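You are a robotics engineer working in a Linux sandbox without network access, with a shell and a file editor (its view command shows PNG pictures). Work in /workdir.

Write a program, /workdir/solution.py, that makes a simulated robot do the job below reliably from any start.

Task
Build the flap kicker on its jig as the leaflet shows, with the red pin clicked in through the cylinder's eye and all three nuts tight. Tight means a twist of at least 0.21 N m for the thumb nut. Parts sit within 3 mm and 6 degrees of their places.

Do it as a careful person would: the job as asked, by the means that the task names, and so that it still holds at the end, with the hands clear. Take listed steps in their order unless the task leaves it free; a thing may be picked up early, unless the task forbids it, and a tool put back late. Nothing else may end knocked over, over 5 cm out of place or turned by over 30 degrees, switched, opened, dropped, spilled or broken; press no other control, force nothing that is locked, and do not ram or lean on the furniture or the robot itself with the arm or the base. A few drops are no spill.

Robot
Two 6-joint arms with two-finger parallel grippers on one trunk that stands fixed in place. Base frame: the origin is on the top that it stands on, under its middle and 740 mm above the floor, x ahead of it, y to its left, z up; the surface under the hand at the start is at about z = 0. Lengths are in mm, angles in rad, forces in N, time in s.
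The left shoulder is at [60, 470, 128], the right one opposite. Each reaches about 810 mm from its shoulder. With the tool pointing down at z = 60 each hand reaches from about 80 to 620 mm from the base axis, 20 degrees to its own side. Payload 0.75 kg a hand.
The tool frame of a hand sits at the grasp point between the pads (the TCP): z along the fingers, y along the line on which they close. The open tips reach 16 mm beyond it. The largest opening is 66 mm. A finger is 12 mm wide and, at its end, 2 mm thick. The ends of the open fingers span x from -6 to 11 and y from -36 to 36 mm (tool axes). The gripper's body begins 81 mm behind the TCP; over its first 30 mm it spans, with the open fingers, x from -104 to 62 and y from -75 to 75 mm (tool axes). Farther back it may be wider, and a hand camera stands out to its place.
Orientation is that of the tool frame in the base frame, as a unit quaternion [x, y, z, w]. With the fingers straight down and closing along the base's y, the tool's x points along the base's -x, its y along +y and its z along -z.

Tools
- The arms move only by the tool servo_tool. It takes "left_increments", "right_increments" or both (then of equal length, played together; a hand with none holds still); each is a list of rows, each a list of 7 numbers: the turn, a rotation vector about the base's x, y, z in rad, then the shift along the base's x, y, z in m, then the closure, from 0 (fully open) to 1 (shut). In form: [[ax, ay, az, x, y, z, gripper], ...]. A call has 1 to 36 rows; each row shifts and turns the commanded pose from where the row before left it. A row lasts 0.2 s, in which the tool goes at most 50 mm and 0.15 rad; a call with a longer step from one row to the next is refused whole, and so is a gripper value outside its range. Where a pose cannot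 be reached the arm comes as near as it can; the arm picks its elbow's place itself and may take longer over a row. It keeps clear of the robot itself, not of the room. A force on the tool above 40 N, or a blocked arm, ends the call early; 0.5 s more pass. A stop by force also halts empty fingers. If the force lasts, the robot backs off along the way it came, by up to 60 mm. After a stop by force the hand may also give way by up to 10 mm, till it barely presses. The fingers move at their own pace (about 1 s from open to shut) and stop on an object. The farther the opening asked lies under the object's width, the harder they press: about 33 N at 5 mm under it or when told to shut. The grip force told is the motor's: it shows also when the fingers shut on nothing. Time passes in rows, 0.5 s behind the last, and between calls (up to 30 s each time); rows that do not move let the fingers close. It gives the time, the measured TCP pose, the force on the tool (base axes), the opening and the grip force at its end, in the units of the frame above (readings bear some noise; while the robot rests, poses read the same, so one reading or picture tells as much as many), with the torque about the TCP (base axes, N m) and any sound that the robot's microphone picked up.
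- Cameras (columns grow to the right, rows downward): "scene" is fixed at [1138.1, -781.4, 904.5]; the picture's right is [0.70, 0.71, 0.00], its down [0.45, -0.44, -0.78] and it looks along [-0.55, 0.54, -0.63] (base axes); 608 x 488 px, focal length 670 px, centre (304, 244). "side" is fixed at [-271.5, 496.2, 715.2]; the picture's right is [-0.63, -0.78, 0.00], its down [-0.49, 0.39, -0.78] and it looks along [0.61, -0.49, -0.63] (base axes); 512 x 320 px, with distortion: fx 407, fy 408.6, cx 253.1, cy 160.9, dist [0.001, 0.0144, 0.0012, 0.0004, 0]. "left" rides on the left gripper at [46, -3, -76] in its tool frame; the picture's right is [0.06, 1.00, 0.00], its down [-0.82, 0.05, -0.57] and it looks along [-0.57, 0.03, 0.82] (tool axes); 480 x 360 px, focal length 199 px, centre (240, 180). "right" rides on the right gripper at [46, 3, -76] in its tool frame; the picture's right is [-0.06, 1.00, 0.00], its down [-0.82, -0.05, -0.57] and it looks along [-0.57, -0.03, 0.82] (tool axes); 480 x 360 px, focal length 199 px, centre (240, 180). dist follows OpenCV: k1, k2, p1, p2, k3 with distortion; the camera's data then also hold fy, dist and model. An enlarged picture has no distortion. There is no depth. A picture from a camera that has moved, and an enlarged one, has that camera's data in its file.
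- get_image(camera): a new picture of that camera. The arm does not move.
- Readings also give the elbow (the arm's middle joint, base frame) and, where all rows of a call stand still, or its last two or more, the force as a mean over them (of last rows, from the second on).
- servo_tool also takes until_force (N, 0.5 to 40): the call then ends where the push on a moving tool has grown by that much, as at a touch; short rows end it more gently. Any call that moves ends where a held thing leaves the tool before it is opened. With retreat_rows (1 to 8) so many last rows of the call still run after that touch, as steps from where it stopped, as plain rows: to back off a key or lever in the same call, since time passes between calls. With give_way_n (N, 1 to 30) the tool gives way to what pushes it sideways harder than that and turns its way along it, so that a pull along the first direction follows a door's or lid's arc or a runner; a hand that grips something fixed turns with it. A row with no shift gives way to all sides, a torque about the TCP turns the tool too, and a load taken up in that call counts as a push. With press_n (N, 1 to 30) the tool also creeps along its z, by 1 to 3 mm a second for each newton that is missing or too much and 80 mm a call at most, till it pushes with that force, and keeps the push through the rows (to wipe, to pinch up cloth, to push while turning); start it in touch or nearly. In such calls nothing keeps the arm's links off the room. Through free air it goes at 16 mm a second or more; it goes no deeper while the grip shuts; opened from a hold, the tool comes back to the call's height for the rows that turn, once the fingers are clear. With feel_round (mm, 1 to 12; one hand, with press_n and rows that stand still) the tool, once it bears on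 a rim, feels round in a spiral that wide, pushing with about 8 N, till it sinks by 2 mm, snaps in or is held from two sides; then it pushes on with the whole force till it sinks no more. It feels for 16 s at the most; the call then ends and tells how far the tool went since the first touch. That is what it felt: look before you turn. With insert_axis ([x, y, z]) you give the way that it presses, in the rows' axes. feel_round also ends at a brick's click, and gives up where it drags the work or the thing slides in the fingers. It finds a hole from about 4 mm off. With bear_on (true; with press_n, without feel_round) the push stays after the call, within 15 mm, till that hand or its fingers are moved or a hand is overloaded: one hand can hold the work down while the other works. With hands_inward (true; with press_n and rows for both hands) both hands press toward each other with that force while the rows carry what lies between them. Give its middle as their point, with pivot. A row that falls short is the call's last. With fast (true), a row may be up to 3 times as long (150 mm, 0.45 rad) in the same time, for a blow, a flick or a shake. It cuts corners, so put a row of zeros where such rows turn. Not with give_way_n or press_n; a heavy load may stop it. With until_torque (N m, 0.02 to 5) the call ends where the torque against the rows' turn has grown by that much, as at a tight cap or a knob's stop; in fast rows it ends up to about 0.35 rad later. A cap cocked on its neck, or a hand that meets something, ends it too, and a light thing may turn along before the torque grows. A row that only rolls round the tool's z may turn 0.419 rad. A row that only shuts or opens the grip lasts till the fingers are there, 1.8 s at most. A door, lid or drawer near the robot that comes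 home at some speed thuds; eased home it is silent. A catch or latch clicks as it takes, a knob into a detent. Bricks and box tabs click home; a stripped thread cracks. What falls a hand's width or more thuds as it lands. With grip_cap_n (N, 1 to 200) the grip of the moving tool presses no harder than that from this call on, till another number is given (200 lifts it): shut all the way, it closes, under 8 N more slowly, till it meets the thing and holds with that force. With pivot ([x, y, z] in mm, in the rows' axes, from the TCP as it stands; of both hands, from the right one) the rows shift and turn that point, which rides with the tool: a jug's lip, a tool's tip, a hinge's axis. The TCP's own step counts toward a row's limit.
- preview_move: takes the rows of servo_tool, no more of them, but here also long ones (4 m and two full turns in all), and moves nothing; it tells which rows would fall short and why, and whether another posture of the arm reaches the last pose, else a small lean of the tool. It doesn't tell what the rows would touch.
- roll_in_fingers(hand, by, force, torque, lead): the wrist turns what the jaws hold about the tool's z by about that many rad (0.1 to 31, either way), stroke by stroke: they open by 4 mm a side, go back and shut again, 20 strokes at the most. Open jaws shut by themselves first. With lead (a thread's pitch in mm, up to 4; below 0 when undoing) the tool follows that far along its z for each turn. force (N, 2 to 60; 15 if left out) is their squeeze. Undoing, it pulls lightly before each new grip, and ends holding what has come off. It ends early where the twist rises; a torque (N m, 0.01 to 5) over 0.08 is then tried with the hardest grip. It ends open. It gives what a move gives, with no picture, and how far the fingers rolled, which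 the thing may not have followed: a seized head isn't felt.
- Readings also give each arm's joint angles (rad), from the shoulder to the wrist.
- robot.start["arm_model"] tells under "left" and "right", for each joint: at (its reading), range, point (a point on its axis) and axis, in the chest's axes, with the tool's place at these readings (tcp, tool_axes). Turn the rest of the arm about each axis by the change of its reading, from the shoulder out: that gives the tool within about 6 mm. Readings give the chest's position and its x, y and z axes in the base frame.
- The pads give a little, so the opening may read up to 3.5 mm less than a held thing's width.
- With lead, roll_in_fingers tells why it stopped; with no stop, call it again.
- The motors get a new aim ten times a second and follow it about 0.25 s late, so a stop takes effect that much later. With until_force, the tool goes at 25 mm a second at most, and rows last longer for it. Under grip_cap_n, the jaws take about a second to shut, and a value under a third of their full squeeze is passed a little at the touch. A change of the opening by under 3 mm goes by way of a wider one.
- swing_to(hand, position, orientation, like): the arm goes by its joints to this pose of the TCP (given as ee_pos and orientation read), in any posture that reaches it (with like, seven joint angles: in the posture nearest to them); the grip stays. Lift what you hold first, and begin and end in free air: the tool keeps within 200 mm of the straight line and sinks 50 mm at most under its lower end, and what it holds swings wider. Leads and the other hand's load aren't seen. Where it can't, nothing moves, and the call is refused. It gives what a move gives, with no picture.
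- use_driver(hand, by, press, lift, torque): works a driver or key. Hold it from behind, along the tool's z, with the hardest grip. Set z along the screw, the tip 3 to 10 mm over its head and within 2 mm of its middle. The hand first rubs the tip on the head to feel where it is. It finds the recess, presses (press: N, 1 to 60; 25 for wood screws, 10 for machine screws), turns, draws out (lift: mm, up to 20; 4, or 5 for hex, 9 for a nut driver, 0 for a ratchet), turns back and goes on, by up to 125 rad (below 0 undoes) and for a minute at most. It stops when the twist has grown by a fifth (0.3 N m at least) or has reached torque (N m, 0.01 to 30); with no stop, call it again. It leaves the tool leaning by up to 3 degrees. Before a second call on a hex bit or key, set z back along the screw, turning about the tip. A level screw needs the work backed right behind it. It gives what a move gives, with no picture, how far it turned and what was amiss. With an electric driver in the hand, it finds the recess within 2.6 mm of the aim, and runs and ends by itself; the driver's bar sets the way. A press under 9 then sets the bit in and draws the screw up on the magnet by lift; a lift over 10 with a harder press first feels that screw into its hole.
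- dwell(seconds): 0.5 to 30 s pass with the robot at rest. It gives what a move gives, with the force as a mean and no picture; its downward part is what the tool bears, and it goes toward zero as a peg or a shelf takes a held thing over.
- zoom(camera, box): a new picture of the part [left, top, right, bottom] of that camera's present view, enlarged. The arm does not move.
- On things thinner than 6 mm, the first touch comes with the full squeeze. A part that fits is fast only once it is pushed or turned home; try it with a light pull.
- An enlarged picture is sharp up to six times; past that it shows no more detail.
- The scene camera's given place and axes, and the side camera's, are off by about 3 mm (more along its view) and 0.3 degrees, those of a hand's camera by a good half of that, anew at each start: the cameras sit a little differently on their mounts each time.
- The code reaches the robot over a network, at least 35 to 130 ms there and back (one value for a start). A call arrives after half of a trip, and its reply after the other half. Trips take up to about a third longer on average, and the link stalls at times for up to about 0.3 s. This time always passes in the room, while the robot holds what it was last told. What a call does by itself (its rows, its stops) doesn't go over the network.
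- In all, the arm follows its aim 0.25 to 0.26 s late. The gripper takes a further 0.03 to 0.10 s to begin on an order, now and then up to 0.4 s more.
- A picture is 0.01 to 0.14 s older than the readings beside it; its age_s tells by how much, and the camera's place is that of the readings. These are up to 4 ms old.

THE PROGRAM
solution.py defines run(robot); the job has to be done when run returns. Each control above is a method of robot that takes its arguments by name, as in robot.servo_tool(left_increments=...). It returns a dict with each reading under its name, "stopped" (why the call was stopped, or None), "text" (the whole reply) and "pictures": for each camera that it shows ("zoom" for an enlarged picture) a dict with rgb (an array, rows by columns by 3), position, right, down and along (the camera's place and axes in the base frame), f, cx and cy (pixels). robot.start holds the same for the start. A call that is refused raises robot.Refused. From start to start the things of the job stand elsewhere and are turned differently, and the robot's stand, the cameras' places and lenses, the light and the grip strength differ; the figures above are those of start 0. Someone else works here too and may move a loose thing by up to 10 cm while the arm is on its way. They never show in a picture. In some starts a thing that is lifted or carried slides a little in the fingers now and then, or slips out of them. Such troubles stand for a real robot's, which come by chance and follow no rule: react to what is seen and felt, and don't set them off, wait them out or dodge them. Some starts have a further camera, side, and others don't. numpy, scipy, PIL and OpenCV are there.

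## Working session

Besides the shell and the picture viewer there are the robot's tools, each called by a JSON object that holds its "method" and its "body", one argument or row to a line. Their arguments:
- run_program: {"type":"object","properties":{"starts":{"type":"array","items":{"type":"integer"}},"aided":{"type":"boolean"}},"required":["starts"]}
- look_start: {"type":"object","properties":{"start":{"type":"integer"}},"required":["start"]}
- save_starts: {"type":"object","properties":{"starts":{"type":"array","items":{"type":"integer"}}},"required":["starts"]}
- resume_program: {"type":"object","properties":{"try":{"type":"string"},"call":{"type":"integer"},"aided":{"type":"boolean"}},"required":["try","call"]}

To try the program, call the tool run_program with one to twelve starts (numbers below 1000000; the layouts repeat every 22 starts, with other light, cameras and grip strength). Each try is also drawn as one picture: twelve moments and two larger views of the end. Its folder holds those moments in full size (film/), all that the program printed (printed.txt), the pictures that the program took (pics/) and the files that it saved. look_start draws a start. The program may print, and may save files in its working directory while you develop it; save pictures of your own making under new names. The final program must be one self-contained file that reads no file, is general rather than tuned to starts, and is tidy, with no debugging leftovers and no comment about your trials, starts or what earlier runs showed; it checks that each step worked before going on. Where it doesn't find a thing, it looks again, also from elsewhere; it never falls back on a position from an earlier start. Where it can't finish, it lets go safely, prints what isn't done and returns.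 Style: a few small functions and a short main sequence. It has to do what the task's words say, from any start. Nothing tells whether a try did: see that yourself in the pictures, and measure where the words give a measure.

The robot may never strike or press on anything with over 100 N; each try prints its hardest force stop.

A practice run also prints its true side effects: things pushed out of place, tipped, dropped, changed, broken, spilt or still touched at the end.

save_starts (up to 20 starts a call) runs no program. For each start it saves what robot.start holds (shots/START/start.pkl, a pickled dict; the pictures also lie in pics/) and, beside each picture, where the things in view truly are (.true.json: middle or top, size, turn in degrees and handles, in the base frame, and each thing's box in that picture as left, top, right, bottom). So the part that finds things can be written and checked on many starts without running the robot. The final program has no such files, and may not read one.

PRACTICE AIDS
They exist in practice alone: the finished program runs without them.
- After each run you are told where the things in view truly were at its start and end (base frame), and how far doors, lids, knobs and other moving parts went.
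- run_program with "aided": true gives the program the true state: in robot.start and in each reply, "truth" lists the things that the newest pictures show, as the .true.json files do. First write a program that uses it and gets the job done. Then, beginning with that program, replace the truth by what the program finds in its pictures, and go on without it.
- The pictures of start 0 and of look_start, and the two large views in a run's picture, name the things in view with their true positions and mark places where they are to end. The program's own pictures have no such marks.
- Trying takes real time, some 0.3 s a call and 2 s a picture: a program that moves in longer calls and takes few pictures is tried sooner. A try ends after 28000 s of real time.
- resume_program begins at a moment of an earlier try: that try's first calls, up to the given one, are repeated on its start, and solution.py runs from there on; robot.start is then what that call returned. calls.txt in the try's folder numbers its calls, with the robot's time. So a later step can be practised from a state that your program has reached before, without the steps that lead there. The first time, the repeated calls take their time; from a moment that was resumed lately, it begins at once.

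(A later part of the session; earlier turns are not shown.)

```bash
cd /workdir; ls; ls dev; ls -d */ | head -50; wc -l src/*.py
```

```text
dev
pics
runs
shots
solution.py
src
start0
__pycache__
ba.py
ba_init.py
ba_out.pkl
ba_pts.py
ba_run.py
build.sh
cal0.pkl
calib_d.py
ed.py
geo.py
harness.py
jigs.pkl
jigsearch_g.py
kin.py
lab.py
lab2.py
leaflet_mosaic.png
lg.sh
lib0.py
load.py
m.py
main.py
meas.py
meas2.py
meas3.py
mont.py
old
pc.py
res.sh
resume.py
spy.py
sum.sh
t_bolt.py
t_col.py
t_cov.py
t_cross.py
t_det.py
t_det2.py
t_expo.py
t_foot.py
t_found.py
t_held.py
t_held2.py
t_held3.py
t_j.py
t_j2.py
t_j3.py
t_loose.py
t_mc.py
t_mos.py
t_pl.py
t_pl2.py
t_pl3.py
t_plan.py
t_play.py
t_play2.py
t_play3.py
t_self.py
t_share.py
t_spot.py
t_spot2.py
t_stop.py
t_survey.py
t_thru.py
t_thru2.py
t_tw.py
tight.py
tight2.py
truth.py
upto.py
v0.py
v034.py
whole.py
dev/
pics/
runs/
shots/
src/
start0/
  161 src/10_geometry.py
  205 src/20_shapes.py
  176 src/30_arm.py
  199 src/40_vision.py
  146 src/50_plan.py
   74 src/60_calib.py
  122 src/65_parts.py
  109 src/70_world.py
   68 src/75_grips.py
  176 src/78_look.py
  143 src/80_handling.py
   96 src/85_fasten.py
   44 src/90_run.py
 1719 total
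```

```bash
cd /workdir; ls runs | tail -20; cat dev/lg.sh; for s in 63 65; do echo == $s; cat runs/040_start$s/printed.txt | head -30; grep -n -i "slipped" runs/040_start$s/log.txt; done
```

```text
038_start71
038_start74
039_start106
039_start108
039_start11
039_start16
039_start2
039_start7
040_start53
040_start55
040_start57
040_start58
040_start59
040_start61
040_start63
040_start65
040_start66
040_start67
040_start68
040_start70
#!/bin/bash
# lg.sh run from to
awk -v a=$2 -v b=$3 '{n=substr($1,2)+0; if(n>=a&&n<=b)print}' /workdir/runs/$1/log.txt | cut -c1-${4:-150} | sed 's/glide miss//; s/  */ /g; s/\[ /[/g' | grep -v "settle \["
== 63
the cylinder slipped out; looking again
The flap kicker is built.
calls 588 t 990.0
136:[195 t329] TROUBLE the cylinder slipped out
== 65
the roller is not where it was; looking again
the cylinder slipped out; looking again
The flap kicker is built.
calls 608 t 1001.3
158:[220 t367] TROUBLE the cylinder slipped out
```

```bash
cd /workdir; cat src/80_handling.py src/85_fasten.py src/90_run.py
```

```text
# ---------------------------------------------------------------- handling

def holds(arm, grip):
    return arm.closure == 1 and -4.5 < arm.opening - grip.width < 2.5


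def pick(bench, part, move):
    """Takes a part up; gives its pose in the tool's frame."""
    arm, grip = move.arm, move.grip
    bench.use(arm)
    arm.grip(FULL_OPENING, move=False)
    travel(arm, move.pose @ grip.tool @ shift(z=-STAND_OFF), bench.room())
    pose, found = see_loose(bench, arm, part, move.pose)
    part.pose, part.last_seen = None, carry(move.pose, part.kind.middle)
    if found < part.kind.least_found:
        raise Trouble(f"the {part.kind.name} is not where it was")
    tool = pose @ grip.tool
    arm.grip(grip.opening, move=False)
    arm.approach([tool @ shift(z=-gap) for gap in (24, 9, 0)])
    x, _, z = carry(inv(arm.tool()) @ tool, PAD) - PAD
    arm.grip(0)
    if not holds(arm, grip):
        raise Trouble(f"the fingers did not close on the {part.kind.name}")
    arm.took, part.false_leads = move, []
    lift_clear(arm, part)
    if not holds(arm, grip):
        raise Trouble(f"the {part.kind.name} slipped out")
    return shift(x, 0, z) @ inv(grip.tool)


def lift_clear(arm, part):
    """Lifts a held part straight up, off the table or out of its place."""
    top = carry(part.goal, part.kind.middle) + (0, 0, part.entry + HOVER)
    off = top - carry(arm.tool(), PAD)
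    arm.rise(max(35, off[Z]) if norm(off[:2]) < 40 else 35)


def lower(arm, seat, height):
    """Lowers the hand from a height toward a pose, wiggling where it is held up; gives the height that is left."""
    while height > -3:
        height = max(height - 6, -3.5)
        arm.glide(shift(z=height) @ seat)
        left = arm.miss(seat)[Z]
        if left > max(height + 4, 2.5):
            height = left - 4.5
            arm.glide(shift(z=height) @ seat)
            arm.wiggle()
            if arm.miss(seat)[Z] > left - 1.5:
                break
    return arm.miss(seat)[Z]


def let_go(arm):
    """Opens the fingers as far as there is room for."""
    arm.grip(arm.took.grip.opening - 1 if arm.took else arm.opening + 12)


def release(arm):
    """Opens the fingers and backs away."""
    let_go(arm)
    arm.wanted, arm.took = arm.q, None
    arm.glide(arm.tool() @ shift(z=-STAND_OFF), 10, learn=0.4)
    arm.grip(FULL_OPENING)


def set_down(bench, part, move, held):
    """Sets a held part down on the table."""
    arm = move.arm
    travel(arm, shift(z=25) @ move.place @ inv(held), bench.room(), carry(held, part.kind.skin))
    seat = move.place @ inv(see_held(arm, part, held))
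    arm.approach(above(seat, 14, 6))
    arm.glide(shift(z=-2.5) @ seat)
    release(arm)
    part.last_seen = carry(move.place, part.kind.middle)
    if any(norm(rest[Z, :3] - move.place[Z, :3]) < 0.1 for rest in part.kind.rests) or part.kind.lathed:
        part.pose = move.place


def hangs(bench, arm, part, held, seat):
    """Whether a long part has tipped in the fingers, so that one end of it has not gone in."""
    if part.kind.lathed:
        return False
    rise = arm.tool() @ see_held(arm, part, held, bench.things(part)) - seat @ held
    return carry(rise, part.kind.skin)[:, Z].max() > part.entry - 5


def insert(bench, part, move, held):
    """Brings a held part over its goal, lowers it in, lets go and looks whether it sits there."""
    arm, kind = move.arm, part.kind
    travel(arm, shift(z=part.entry + HOVER) @ move.place @ inv(held), bench.room(), carry(held, kind.skin))
    for _ in range(5):
        if not holds(arm, move.grip):
            raise Trouble(f"the {kind.name} slipped out")
        held = see_held(arm, part, held)
        error = see_assembly(bench, arm, move.place, [(kind.shape, arm.tool() @ held)], max(70, kind.radius))
        seat = error @ move.place @ inv(held)
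        cost = strain(arm, seat, 0.12) + bench.room().crowding(carry(seat, hand_points(move.grip.width)))
        if cost >= NEVER and kind.apart(held, inv(move.grip.tool)) > 5:
            raise Trouble(f"the {kind.name} has slid too far in the fingers")
        arm.approach(above(seat, part.entry + 13, part.entry + 8, part.entry + 3.5))
        if lower(arm, seat, part.entry + 1) < part.leeway and not hangs(bench, arm, part, held, seat):
            release(arm)
            return see_seated(bench, arm, part)
        arm.glide(shift(z=part.entry + HOVER) @ seat, 5)
    raise Trouble(f"the {kind.name} does not go in")


def move_part(bench, part):
    """Brings a part to its goal, or to a place from which it can be brought there."""
    part.false_leads.append(part.pose)  # until the fingers have closed on it
    move = choose_move(bench, part)
    held = pick(bench, part, move)
    (insert if move.final else set_down)(bench, part, move, held)


def put_back(bench, part, move):
    """Sets a part that is still in the fingers down where it was taken from."""
    arm, tool = move.arm, move.pose @ move.grip.tool
    lift_clear(arm, part)
    if arm.opening > 3:
        travel(arm, shift(z=30) @ tool, bench.room(), carry(inv(move.grip.tool), part.kind.skin))
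        for height in range(24, -4, -3):
            arm.glide(shift(z=height) @ tool, learn=0.4 * (height > 15))
            if arm.miss(tool)[Z] > height + 3.5:
                break


def recover(bench, part):
    """After a mishap: puts back what a hand still holds, and gets that hand clear."""
    for arm in [arm for arm in bench.arms if not arm.parked]:
        arm.shunned.append(arm.q)
        if arm.took and arm.opening > 3:
            with suppress(Trouble):
                put_back(bench, part, arm.took)
        if arm.took:
            part.last_seen = arm.tool()[:3, 3]
        with suppress(Trouble):
            let_go(arm)
            arm.rise(50)
        arm.took = None
        arm.reset(arm.q)


# ---------------------------------------------------------------- fastening

TWIST_RANGE = 2.85
TIGHT_READING = 0.21 + 0.09  # N m: the twist that counts as tight, plus the friction in the wrist
FIRM_READING = 0.45  # N m: no need to twist any harder


def come_over(bench, part, tip, opening, lean):
    """Brings a hand over a fitted part, pointing down; gives the arm and its pose with the fingertips' end at tip."""
    tools = tip @ attitudes(range(0, 360, 15), lean) @ shift(-3.4 * (opening == 0), 0, -16.4)
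    room = bench.room(part)
    costs = [rate(arm, shift(z=3) @ tools, room, hand_points(opening)) + strain(arm, shift(z=STAND_OFF) @ tools)
             + 20 * (1 + tools[:, Z, Z]) + 0.3 * abs(arm.joints(tools) - arm.q).max(1) for arm in bench.arms]
    which, k = np.unravel_index(np.argmin(costs), np.shape(costs))
    arm = bench.arms[which]
    bench.use(arm)
    arm.grip(FULL_OPENING, move=False)
    travel(arm, shift(z=STAND_OFF) @ tools[k], bench.room())
    tool = see_assembly(bench, arm, part.pose) @ tools[k]
    arm.grip(opening)
    return arm, tool


def press_pin(bench, part):
    """Presses the pin's head down with the shut fingers until it snaps in."""
    arm, tool = come_over(bench, part, part.home @ shift(z=16), 0, (0, 10))
    arm.approach(above(tool, part.travel + 20, part.travel + 11))
    for height in range(part.travel + 4, -20, -4):
        arm.glide(shift(z=height) @ tool)
        if arm.miss(tool)[Z] - height > (13 if bench.heard("snap") else 18):
            break
    left = arm.miss(tool)[Z]
    arm.glide(shift(z=STAND_OFF) @ tool, 10)
    arm.grip(FULL_OPENING)
    see_seated(bench, arm, part)
    if not bench.heard("snap") or left > 3:
        raise Trouble("the pin has not clicked in")
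    part.fastened = True


def twist(arm, angle, **options):
    """Rolls the hand about its fingers to this angle of its range, clockwise from above."""
    aims = np.tile(arm.aim, (int(abs(-arm.side * angle - arm.aim[5]) / 0.4) + 1, 1))
    aims[:, 5] = np.linspace(arm.aim[5], -arm.side * angle, len(aims) + 1)[1:]
    arm.send(aims, **options)


def grip_nut(arm, tool, angle, push=0):
    """Rolls the open fingers back to this angle, and shuts them on the nut with the hand at this pose."""
    arm.grip(40)
    twist(arm, angle)
    arm.follow([np.r_[arm.joints(tool)[:5], -arm.side * angle]], learn=0.3)
    arm.grip(0)
    if not 24 < arm.opening < 32:
        raise Trouble("the fingers did not close on the nut")
    arm.send([arm.slack(arm.joints(shift(z=-push) @ arm.tool()))])


def spin_nut(bench, part):
    """Runs a nut down its thread in strokes of the wrist until it meets resistance."""
    arm, tool = come_over(bench, part, part.home @ shift(z=4), 40, (0,))
    height = (part.pose - part.home)[Z, 3]
    arm.approach(above(tool, height + 22, height + 9, height))
    for stroke in range(11):
        grip_nut(arm, shift(z=max(0, height - 1.1 * stroke)) @ tool, -TWIST_RANGE, 3 if stroke < 2 else 0.5)
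        try:
            twist(arm, TWIST_RANGE, until_torque=0.2)
        except Trouble:
            break
    release(arm)
    arm.reset(arm.q)


def tighten_nut(bench, part):
    """Runs a nut down, then turns it on in small steps until it is firm or the fingers slip on it."""
    spin_nut(bench, part)
    arm, tool = come_over(bench, part, part.home @ shift(z=4), 40, (0,))
    arm.approach(above(tool, 22, 9, 0))
    start, reading = np.clip(-arm.side * arm.q[5], -TWIST_RANGE, 0.5), 0
    for _ in range(3):
        grip_nut(arm, tool, start)
        grasp = arm.tool()
        for angle in start + np.arange(0.1, 2, 0.1):
            twist(arm, angle)
            reading = max(reading, arm.reply[arm.name + "_ft_torque"][Z])
            if reading > FIRM_READING or norm((arm.tool() - grasp)[:2, 3]) > 2.5:
                break
        if reading > TIGHT_READING + 0.05:
            break
    release(arm)
    see_seated(bench, arm, part)
    if reading < TIGHT_READING or not part.fitted or (part.pose - part.home)[Z, 3] > 5:
        raise Trouble("the nut is not tight")
    part.fastened = True


# ---------------------------------------------------------------- the job

MOST_TRIES = 30


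def do_step(bench, part):
    """Finds, fits or fastens a part, whichever is due. After a mishap it has to be found anew."""
    try:
        if part.pose is None:
            search(bench, part)
        elif not part.fitted:
            move_part(bench, part)
        else:
            (press_pin if part.kind is PIN else tighten_nut)(bench, part)
    except Trouble as trouble:
        print(f"{trouble}; looking again")
        part.pose, part.fitted = None, False
        recover(bench, part)


def build(bench):
    """Works on the first part in the leaflet's order that is not done, until all are."""
    while part := next((part for part in bench.parts if not part.done), None):
        if part.tries == MOST_TRIES:
            raise Trouble(f"the {part.kind.name} could not be fitted")
        if part.tries == 0:
            for arm in bench.arms:
                arm.shunned = []
        part.tries += 1
        do_step(bench, part)


def run(robot):
    bench = Bench(robot)
    try:
        get_bearings(bench)
        build(bench)
    except Trouble as trouble:
        print(f"Giving up: {trouble}")
    for arm in bench.arms:
        with suppress(Trouble):
            bench.park(arm)
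    left = [part.kind.name for part in bench.parts if not part.done]
    print("Not done: " + ", ".join(left) if left else "The flap kicker is built.")
```

```bash
cd /workdir; sed -n 120,160p runs/040_start63/log.txt | cut -c1-200; echo; sed -n 140,180p runs/040_start65/log.txt | cut -c1-200
```

```text
[181 t309]   lower glide miss [-0.3  0.2  0.7] z 58.9 F [-1. -0.  2.]
[182 t310]   lower glide miss [-0.5  0.3  2.1] z 54.2 F [-1.  0.  8.]
[183 t310]   lower glide miss [-0.5  0.3  4.2] z 54.1 F [-2.  2. 11.]
[184 t310] see_held found 0.93 rot [0.32 0.02 0.1 ] xyz [ 0.03  0.03 -0.03]
[185 t313]   grip 20.7 -> 21.2 0.1
[186 t315]   release glide miss [ 1.7  0.4 -0.5] z 107.7 F [ 1.  1. -4.]
[187 t317]   grip 66 -> 65.8 0.0
[188 t317] <genexpr> found 0.93 rot [-0.4   0.34 -0.05] xyz [-1.29  0.38  1.11]
[188 t317] SEATED True 0.0
[188 t317] CHECKPOINT 5
[188 t317] MOVE cylinder right w 26 tilt 8 8 [ -49. -394.    0.] [13. 30. 29.] True
[190 t320] see_loose found 0.82 rot [ 0.05  0.04 -0.44] xyz [ 0.81  1.2  -0.45]
[191 t322]   approach glide miss [ 0.4 -1.  -0.3] z 47.9 F [1. 1. 3.]
[192 t324]   approach glide miss [-0.6 -0.7 -0.8] z 32.6 F [1. 0. 3.]
[193 t326]   approach glide miss [-0.1 -0.3 -0.3] z 24.1 F [1. 0. 3.]
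[194 t328]   grip 0 -> 24.3 32.9
[195 t329] TROUBLE the cylinder slipped out
[196 t332]   grip 39 -> 39.1 0.0
[200 t337]   guesses [1.1, 0.8]
[201 t337] see_loose found 0.67 rot [-0.    0.01 -1.78] xyz [-1.1  -2.8   0.44]
[202 t337] see_loose found 0.49 rot [0.01 0.01 2.26] xyz [-1.13 -1.22 -0.03]
[202 t337] see_loose found 0.48 rot [ 0.9  -0.24  0.13] xyz [ 0.05  0.13 -1.09]
[202 t337] FIND (1.11, array([ -41., -395.,    0.]), array([-0.,  0.,  1.]))
[204 t358]   guesses [1.07, 0.93, 0.7]
[205 t358] see_loose found 0.80 rot [0.03 0.   0.33] xyz [0.16 1.67 0.16]
[205 t358] FIND (1.23, array([ -40., -391.,    0.]), array([0., 0., 1.]))
[205 t358] MOVE cylinder right w 26 tilt 13 13 [ -40. -391.    0.] [13. 30. 29.] True
[207 t367] see_loose found 0.75 rot [-0.03  0.02  0.22] xyz [0.06 0.21 0.14]
[208 t369]   approach glide miss [-0.  -0.3  0.2] z 49.1 F [-1. -0.  2.]
[209 t370]   approach glide miss [-0.9 -1.1  0.2] z 34.5 F [1. 1. 2.]
[210 t372]   approach glide miss [-0.3  0.1  0.2] z 25.8 F [-1. -0.  3.]
[211 t373]   grip 0 -> 24.6 32.6
[215 t385] see_held found 0.79 rot [-0.88 -0.35  0.39] xyz [0.47 0.08 1.49]
[216 t385] see_assembly found 0.84 rot [-0.01  0.01 -0.01] xyz [0.06 0.13 0.04]
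[217 t386]   approach glide miss [ 0.6 -1.2 -6.2] z 77.8 F [10. 14. -3.]
[218 t388]   approach glide miss [ 0.2 -0.2 -0.8] z 78.2 F [ 8. 10. -2.]
[219 t389]   approach glide miss [-0.4  0.1  0.8] z 75.3 F [ 9. 13. -2.]
[220 t390]   lower glide miss [-0.8  0.5  0.1] z 66.0 F [6. 9. 4.]
[221 t392]   lower glide miss [-0.8  0.5  6. ] z 65.9 F [1. 3. 8.]
[222 t392]   lower glide miss [-0.8  0.5  4.5] z 65.9 F [4. 5. 8.]
[223 t397]   WIGGLE [-0.3  0.2  4.2]

[199 t328] see_loose found 0.78 rot [ 0.02  0.02 -0.76] xyz [ 1.78 -0.34 -0.11]
[200 t329]   approach glide miss [ 1.  -0.6  0.4] z 48.1 F [12.  9. -0.]
[201 t331]   approach glide miss [ 1.2 -0.9  0.3] z 33.6 F [12.  9. -2.]
[202 t332]   approach glide miss [ 0.2 -0.3 -0.8] z 23.8 F [3. 3. 1.]
[203 t334]   grip 0 -> 24.6 33.0
[206 t341] see_held found 0.81 rot [-1.76 -0.02 -0.06] xyz [ 0.46 -0.3   0.6 ]
[207 t342]   approach glide miss [ 0.7 -0.8  1.2] z 39.8 F [ 0.  8. -4.]
[208 t343]   approach glide miss [ 0.6 -0.6  0.3] z 31.0 F [-1.  1.  1.]
[209 t344]   set_down glide miss [-0.3 -0.3  2.8] z 25.0 F [ 2.  2. 10.]
[210 t346]   grip 39 -> 38.7 0.1
[211 t348]   release glide miss [-0.9  0.2  0.2] z 78.8 F [-0. -0. -4.]
[212 t350]   grip 66 -> 65.6 0.1
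[212 t350] MOVE cylinder right w 26 tilt 0 0 [-248.  -90.    0.] [13. 30. 29.] True
[215 t359] see_loose found 0.77 rot [-0.   -0.02  0.24] xyz [-0.84 -0.54  0.21]
[216 t361]   approach glide miss [-0.4  2.3  0.8] z 50.0 F [-0.  0.  2.]
[217 t362]   approach glide miss [ 1.  -0.5 -0.1] z 34.1 F [-1.  1.  3.]
[218 t364]   approach glide miss [-1.2 -0.6  0.5] z 25.7 F [-0.  1.  2.]
[219 t365]   grip 0 -> 24.5 33.0
[220 t367] TROUBLE the cylinder slipped out
[221 t368]   grip 39 -> 39.0 0.1
[225 t374]   guesses [1.16, 0.85, 0.79, 0.76, 0.75, 0.71, 0.7, 0.69, 0.69, 0.69]
[226 t374] see_loose found 0.78 rot [ 0.   -0.02  0.5 ] xyz [-0.38 -1.16  0.16]
[226 t374] FIND (1.25, array([-245., -129.,    0.]), array([ 0., -0.,  1.]))
[228 t392]   guesses [1.02, 0.82]
[229 t392] see_loose found 0.74 rot [ 0.01 -0.01  0.37] xyz [1.29 0.68 0.32]
[230 t392] see_loose found 0.49 rot [ 0.   -0.01  2.23] xyz [0.19 0.4  0.06]
[230 t392] see_loose found 0.53 rot [1.36 0.85 0.15] xyz [ 0.82  0.35 -1.71]
[230 t392] FIND (1.15, array([-243., -124.,    0.]), array([0., 0., 1.]))
[230 t392] MOVE cylinder right w 26 tilt 5 5 [-243. -124.    0.] [13. 30. 29.] True
[232 t402] see_loose found 0.79 rot [ 0.01  0.03 -0.02] xyz [-1.11 -0.11  0.34]
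[233 t403]   approach glide miss [-0.9  1.7 -2.3] z 47.0 F [-0.  0.  2.]
[234 t405]   approach glide miss [-0.4 -1.7 -0.6] z 33.7 F [-0.  1.  3.]
[235 t406]   approach glide miss [ 0.2 -1.3  0.5] z 25.9 F [-0.  2.  2.]
[236 t407]   grip 0 -> 24.6 33.0
[239 t413] see_held found 0.83 rot [-0.47 -0.84  0.09] xyz [ 0.23 -0.12 -0.36]
[240 t413] see_assembly found 0.88 rot [-0.01  0.   -0.02] xyz [-0.05 -0.39  0.34]
[241 t414]   approach glide miss [-0.2  0.5 -1.2] z 80.9 F [2. 1. 0.]
[242 t415]   approach glide miss [-0.4  1.   1.6] z 78.7 F [1. 1. 1.]
[243 t416]   approach glide miss [-0.9 -1.4 -0.2] z 72.4 F [0. 0. 1.]
[244 t417]   lower glide miss [0.2 0.3 3.5] z 67.5 F [-0.  0.  3.]
[245 t418]   lower glide miss [0.3 0.4 6.6] z 64.6 F [-1. -2.  9.]
```

```bash
cd /workdir; cat src/75_grips.py; cat src/30_arm.py
```

```text
# ---------------------------------------------------------------- choosing grips

STAND_OFF, HOVER = 55, 20  # how far from a grip, and how high over a part's entry, the hand stops to look
RELAY_COST = 7
Move = namedtuple("Move", "arm grip pose place final")  # a part goes from pose to place: its goal, or a relay


def grip_costs(arm, kind, pose, room, lift):
    """For each grip on a part at this pose: its cost, and the part's pose as turned to suit it best."""
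    poses = pose @ kind.symmetries
    tools, widths, openings, costs = (np.array(column) for column in zip(*kind.grips))
    tools = poses[:, None] @ tools
    tilt = np.arccos(np.clip(-tools[..., Z, Z], -1, 1)) / DEGREE
    some = (tilt < 66) & (abs(tools[..., Z, Y]) < 0.67)
    some[some] = strain(arm, shift(z=lift) @ tools[some]) + strain(arm, tools[some] @ shift(z=-STAND_OFF)) < NEVER
    slant = 1 + tools[..., Z, :3] @ SIGHT_LINE
    cost = costs / 2 + (tilt / 28) ** 2 + 20 * tools[..., Z, Y] ** 2 + 5 * slant ** 2 + 10 * NEVER * ~some
    for width, opening in set(zip(widths, openings)):
        these = some & (widths == width) & (openings == opening)
        cost[these] += rate(arm, tools[these], room, hand_points(width, opening))
    return cost.min(0), poses[cost.argmin(0)]


def relay_places(bench, part, rest, room):
    """Free places on the table where a part may be set down in this rest, to be taken anew."""
    kind, base = part.kind, bench.arms[0].base
    spots = carry(base, at_height(np.mgrid[100:500:20, -300:301:20].reshape(2, -1).T, 0))
    far = np.max([norm(spots - carry(base, np.multiply(SHOULDER, (1, side, 0))), axis=1) for side in (1, -1)], 0)
    spots = spots[np.argsort(far + 0.1 * norm(spots - part.goal[:3, 3], axis=1))]
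    spots = np.array([shift(x, y) for x, y, _ in [carry(part.pose, kind.middle), *spots]])
    places, yaws = [], range(0, 360, 45) if len(kind.yaws(rest)) > 1 else [0]
    for yaw in yaws:
        poses = spots @ turn(Z, yaw * DEGREE) @ rest
        poses = poses[room.crowding(carry(poses, kind.skin) + (0, 0, 2)) < 0.5]
        for _ in range(4 if len(yaws) > 1 else 12):
            if len(poses):
                places.append(poses[0])
                poses = poses[norm(poses[:, :2, 3] - poses[0, :2, 3], axis=1) > 45]
    return places


def choose_move(bench, part):
    """The cheapest way to bring a part to its goal, or nearer to that."""
    kind, room, options = part.kind, bench.room(without=part), []
    takes = [grip_costs(arm, kind, part.pose, room, 40) for arm in bench.arms]
    fits = [grip_costs(arm, kind, part.goal, room, part.entry + HOVER) for arm in bench.arms]

    def consider(puts, extra, final):
        for arm, (take, poses), (put, places) in zip(bench.arms, takes, puts):
            best = np.argmin(take + put)
            cost = take[best] + put[best] + extra + 0.5 * arm.parked
            options.append((cost, Move(arm, kind.grips[best], poses[best], places[best], final)))

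    consider(fits, 0, True)
    for rank, rest in enumerate(kind.stages):
        if min(cost for cost, _ in options) < RELAY_COST + 2 + 40 * rank:
            break
        for place in relay_places(bench, part, rest, room):
            there = [grip_costs(arm, kind, place, room, 40) for arm in bench.arms]
            stays = norm(carry(place - part.pose, kind.middle)[:2]) < 30
            onward = min(50 + 20 * stays, *((again[0] + fit[0]).min() for again, fit in zip(there, fits)))
            consider(there, RELAY_COST + onward + 10 * rank, False)
    cost, move = min(options, key=lambda option: option[0])
    if cost >= NEVER:
        raise Trouble(f"no hand can bring the {kind.name} to its place")
    return move


# ---------------------------------------------------------------- arms

SHOULDER, UPPER_ARM, FOREARM, WRIST = (60, 470, 127.9), (59.55, 0, 300), 300, 199.7
LOWEST = np.array([-2.4, -1.2, 0.65, -1.9, 0.3, -2.95])
HIGHEST = np.array([2.4, 1.18, 2.75, 1.9, 2.12, 2.95])
FRICTION = np.array([4, 12, 5, 1.5, 1.2, 5]) / 1000  # how far each joint trails its motor's aim
FULL_OPENING = 66
DOWN = turn(Y, np.pi)
PAD = np.array([3, 0, 11])  # the middle of the fingertips' pads, in the tool's frame


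def links(q, side):
    """The frames of the elbow, the wrist and the tool at these joint angles."""
    q = np.moveaxis(q, -1, 0)
    shoulder = shift(*np.multiply(SHOULDER, (1, side, 1))) @ turn(Z, -side * q[0]) @ turn(Y, q[1])
    elbow = shoulder @ shift(*UPPER_ARM) @ turn(Y, q[2])
    wrist = elbow @ shift(z=FOREARM) @ turn(Z, -side * q[3]) @ turn(Y, q[4])
    return elbow, wrist, wrist @ shift(z=WRIST) @ turn(Z, -side * q[5])


def joints_for(T, side):
    """The joint angles for tool poses. Out of reach, the elbow is stretched past its limit."""
    x, y, z = np.moveaxis(T[..., :3, 3] - WRIST * T[..., :3, 2] - np.multiply(SHOULDER, (1, side, 1)), -1, 0)
    upper, crook = norm(UPPER_ARM), np.arctan2(UPPER_ARM[X], UPPER_ARM[Z])
    bend = np.arccos(np.clip((x * x + y * y + z * z - upper ** 2 - FOREARM ** 2) / (2 * upper * FOREARM), -1, 0.98))
    waist = np.arctan2(y, x)
    rise = np.arctan2(np.hypot(x, y), z) - np.arctan2(FOREARM * np.sin(bend), upper + FOREARM * np.cos(bend))
    M = turn(Y, -rise - bend) @ turn(Z, -waist) @ T
    return np.stack([-side * waist, rise - crook, bend + crook, -side * np.arctan2(M[..., 1, 2], M[..., 0, 2]),
                     np.arccos(np.clip(M[..., 2, 2], -1, 1)), -side * np.arctan2(M[..., 2, 1], -M[..., 2, 0])], -1)


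def finger_corners(opening, side):
    """The lower and the upper solid of one gripper finger, in the tool's frame."""
    tip = at_height(rectangle(-1.65, 8.4, 0.3, 1.6), 16.4)
    middle = at_height(rectangle(-18, 18, 4.6, 21), -28)
    root = at_height(rectangle(-28, 26, 6, 36), -48)
    top = at_height(rectangle(-28, 26, 6, 40), -80)
    place = lambda *rings: (np.vstack(rings) + (0, opening / 2, 0)) * (1, side, 1)
    return place(tip, middle), place(middle, root, top)


def gripper_shape(opening):
    """The fingers, with the edges that the hand's own camera sees against the table."""
    shape = Shape(1.5)
    for side in (1, -1):
        for solid in finger_corners(opening, side):
            shape.hull(solid)
        a, b, c, d, e = (np.array([(8.37, 0.3, 16.39), (-1.65, 0.3, 16.39), (-17.75, 4.69, -30),
                                   (8.37, 1.62, 16.39), (16.6, 19.85, -25)]) + (0, opening / 2, 0)) * (1, side, 1)
        for line in ((a, b), (b, c), (d, e)):
            shape.line(*line)
    return shape


def sag(q):
    """How far ahead of each joint its motor has to aim to bear the arm's weight."""
    elbow, wrist, tool = (T[X, 3] for T in links(q * (0, 1, 1, 1, 1, 1), 1))
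    hand, forearm = tool - wrist, wrist - elbow + 0.3 * (tool - wrist)
    return -np.array([0, 53 * (elbow - SHOULDER[X]) + 32 * forearm, 34 * forearm, 0, 40 * hand, 0]) / 1e6


class Arm:
    """One arm: what it has learned about its own errors, where it is, and how it moves.

    A motor's aim is the wanted angle, plus the sag, a learned bias, and the friction in the joint's heading.
    """

    def __init__(self, robot, name):
        self.robot, self.name, self.side = robot, name, 1 if name == "left" else -1
        self.base, self.offsets, self.bias = shift(-250), np.zeros(6), np.zeros(6)
        self.sounds, self.shunned = "", []
        self.read(robot.start)
        self.mount = self.first_mount = inv(self.tool()) @ self.base @ camera_place(robot.start["pictures"][name])
        self.closure, self.parked, self.took = 0.0, False, None
        self.aim, self.heading, self.wanted = self.slack(self.q), np.zeros(6), self.q
        self.reset(self.q)

    def read(self, reply):
        tool = links(np.delete(reply[self.name + "_joint angles"], 2), self.side)[-1]
        tool[:3, 3] = reply[self.name + "_ee_pos"]
        self.q, self.opening = joints_for(tool, self.side), reply[self.name + "_gripper_width"]
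        self.reply = reply
        self.sounds += reply.get("heard", "")

    def tool(self, q=None):
        return self.base @ links((self.q if q is None else q) + self.offsets, self.side)[-1]

    def joints(self, tool):
        return joints_for(inv(self.base) @ tool, self.side) - self.offsets

    def slack(self, q):
        """The aim at which the motors just bear the arm's weight in this posture."""
        return q + sag(q) + self.bias

    def reset(self, q):
        """In free air: sets the motors' aim outright, so that it is known again."""
        tool = links(q + sag(q), self.side)[-1]
        attitude = Rotation.from_matrix(tool[:3, :3]).as_quat()
        with suppress(self.robot.Refused):
            self.read(self.robot.swing_to(hand=self.name, position=tool[:3, 3].tolist(),
                                          orientation=attitude.tolist(), like=np.insert(q, 2, 0).tolist()))
            self.aim, self.heading, self.wanted = q + sag(q), np.zeros(6), self.q

    def send(self, aims, **options):
        """Leads the motors' aim through these joint angles."""
        self.parked = False
        for first in range(0, len(aims), 36):
            poses = links(np.vstack([self.aim, aims[first:first + 36]]), self.side)[-1]
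            rows = [np.r_[to_vector(b @ inv(a))[:3], (b - a)[:3, 3] / 1000, self.closure].tolist()
                    for a, b in zip(poses, poses[1:])]
            try:
                reply = self.robot.servo_tool(**{self.name + "_increments": rows}, **options)
            except self.robot.Refused as refusal:
                raise Trouble(f"a move of the {self.name} arm was refused: {refusal}")
            self.read(reply)
            self.aim = aims[first:first + 36][-1]
            if reply["stopped"] or "out of reach" in reply["text"]:
                self.aim, self.heading, self.wanted = self.slack(self.q), np.zeros(6), self.q
                raise Trouble(f"the {self.name} arm was stopped: {reply['stopped'] or 'out of reach'}")

    def follow(self, path, learn=0.0, **options):
        """Passes through joint angles, and takes this share of the miss at the end into the bias."""
        aims, last = [], self.q
        for q in path:
            moved = abs(q - last) > 0.0018
            self.heading, last = np.where(moved, np.sign(q - last), self.heading), np.where(moved, q, last)
            aims.append(self.slack(q) + self.heading * FRICTION)
        self.wanted = path[-1]
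        self.send(aims, **options)
        self.bias = np.clip(self.bias + learn * (self.wanted - self.q), -0.03, 0.03)

    def go(self, *vias):
        """Moves along straight lines in joint space, easing in and out."""
        knots = np.vstack([self.q, *vias])
        dense = np.vstack([np.linspace(a, b, 20) for a, b in zip(knots, knots[1:])])
        tools = self.tool(dense)
        effort = np.maximum(norm(np.diff(tools[:, :3, 3], axis=0), axis=1) / 34,
                            norm(np.diff(tools[:, :3, :3], axis=0), axis=(1, 2)) / 0.16)
        done = np.r_[0, np.cumsum(effort + 1e-9)]
        pace = np.ones(int(done[-1]) + 4)
        pace[:2], pace[-2:] = (0.3, 0.7), (0.5, 0.2)
        self.follow(np.stack([np.interp(np.cumsum(pace) / pace.sum() * done[-1], done, q) for q in dense.T], 1), 0.4)

    def glide(self, tool, step=3, learn=0.0, **options):
        """Moves along a straight line to a pose close by, so many mm in each row."""
        start = self.tool(self.wanted)
        way = to_vector(inv(start) @ tool)
        rows = int(max(norm(way[3:]) / step, norm(way[:3]) / 0.04)) + 1
        self.follow([self.joints(start @ to_pose(way * (k + 1) / rows)) for k in range(rows)], learn, **options)

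    def approach(self, tools):
        """In free air: passes through poses on one line, and learns from each how far it trails."""
        for k, tool in enumerate(tools):
            self.glide(tool, 3 if k else 8, learn=max(0.4, 0.75 - 0.2 * k))

    def wiggle(self):
        """Circles with the wrist, whose joints have the least friction."""
        angles = np.arange(18)[:, None] * np.pi / 3
        waves = np.cos(angles * (0, 0, 0, 1, 1, 0.6) + (0, 0, 0, 0, np.pi / 2, 0)) * (0, 0, 0, 1, 1, 1.2)
        self.send([*(self.aim + np.linspace(0.007, 0.018, 18)[:, None] * waves), self.aim])

    def miss(self, tool):
        """How far the fingertips are from where this pose has them."""
        return carry(self.tool(), PAD) - carry(tool, PAD)

    def rise(self, height):
        self.go(np.clip(self.joints(shift(z=height) @ self.tool()), LOWEST - 0.1, HIGHEST + 0.05))

    def grip(self, opening, move=True):
        """Sets the fingers' opening, now or along with the next move."""
        self.closure = float(np.clip(1 - opening / FULL_OPENING, 0, 1))
        if move:
            self.send([self.aim] * 3)
```

```bash
cd /workdir; ls runs/040_start58 | grep -v "^v0" | head -30; ls runs/040_start58/film; cat runs/040_start58/printed.txt; grep -n "SEATED\|TROUBLE" runs/040_start58/log.txt | cut -c1-150
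```

```text
calls.pkl
calls.txt
ck0.pkl
ck1.pkl
ck10.pkl
ck2.pkl
ck3.pkl
ck4.pkl
ck5.pkl
ck6.pkl
ck7.pkl
ck8.pkl
ck9.pkl
film
film.png
log.txt
looks.pkl
pics
printed.txt
solution.py
00_0s.png
01_42s.png
02_76s.png
03_136s.png
04_195s.png
05_268s.png
06_333s.png
07_462s.png
08_639s.png
09_834s.png
10_936s.png
11_1060s.png
the sleeve is not where it was; looking again
the right arm was stopped: stopped in row 11 (right hand): the held thing left the tool; the commanded pose is now the measured one; looking again
The flap kicker is built.
calls 642 t 1060.4
19:[80 t163] SEATED True 0.0
24:[82 t168] TROUBLE the sleeve is not where it was
56:[117 t213] SEATED True 0.0
82:[143 t246] SEATED True 0.0
108:[169 t278] SEATED True 0.0
117:[177 t291] TROUBLE the right arm was stopped: stopped in row 11 (right hand): the held thing left the tool; the commanded pose is now the measured
172:[214 t355] SEATED True 0.0
174:[218 t364] SEATED True 0.0
208:[259 t440] SEATED True 0.0
230:[282 t475] SEATED True 0.0
254:[307 t511] SEATED True 0.0
279:[329 t546] SEATED True 20.0
302:[350 t576] SEATED True 4.7
322:[371 t608] SEATED True 7.5
343:[419 t697] TROUBLE the left arm was stopped: stopped in row 13 (left hand): the torque grew by the amount asked; the commanded pose is now the mea
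363:[442 t727] SEATED True 0.0
383:[461 t753] SEATED True 7.5
404:[511 t849] TROUBLE the right arm was stopped: stopped in row 12 (right hand): the torque grew by the amount asked; the commanded pose is now the m
424:[534 t877] SEATED True 0.0
453:[565 t927] SEATED True 6.4
474:[616 t1027] TROUBLE the right arm was stopped: stopped in row 14 (right hand): the torque grew by the amount asked; the commanded pose is now the 
495:[640 t1056] SEATED True 0.0
```

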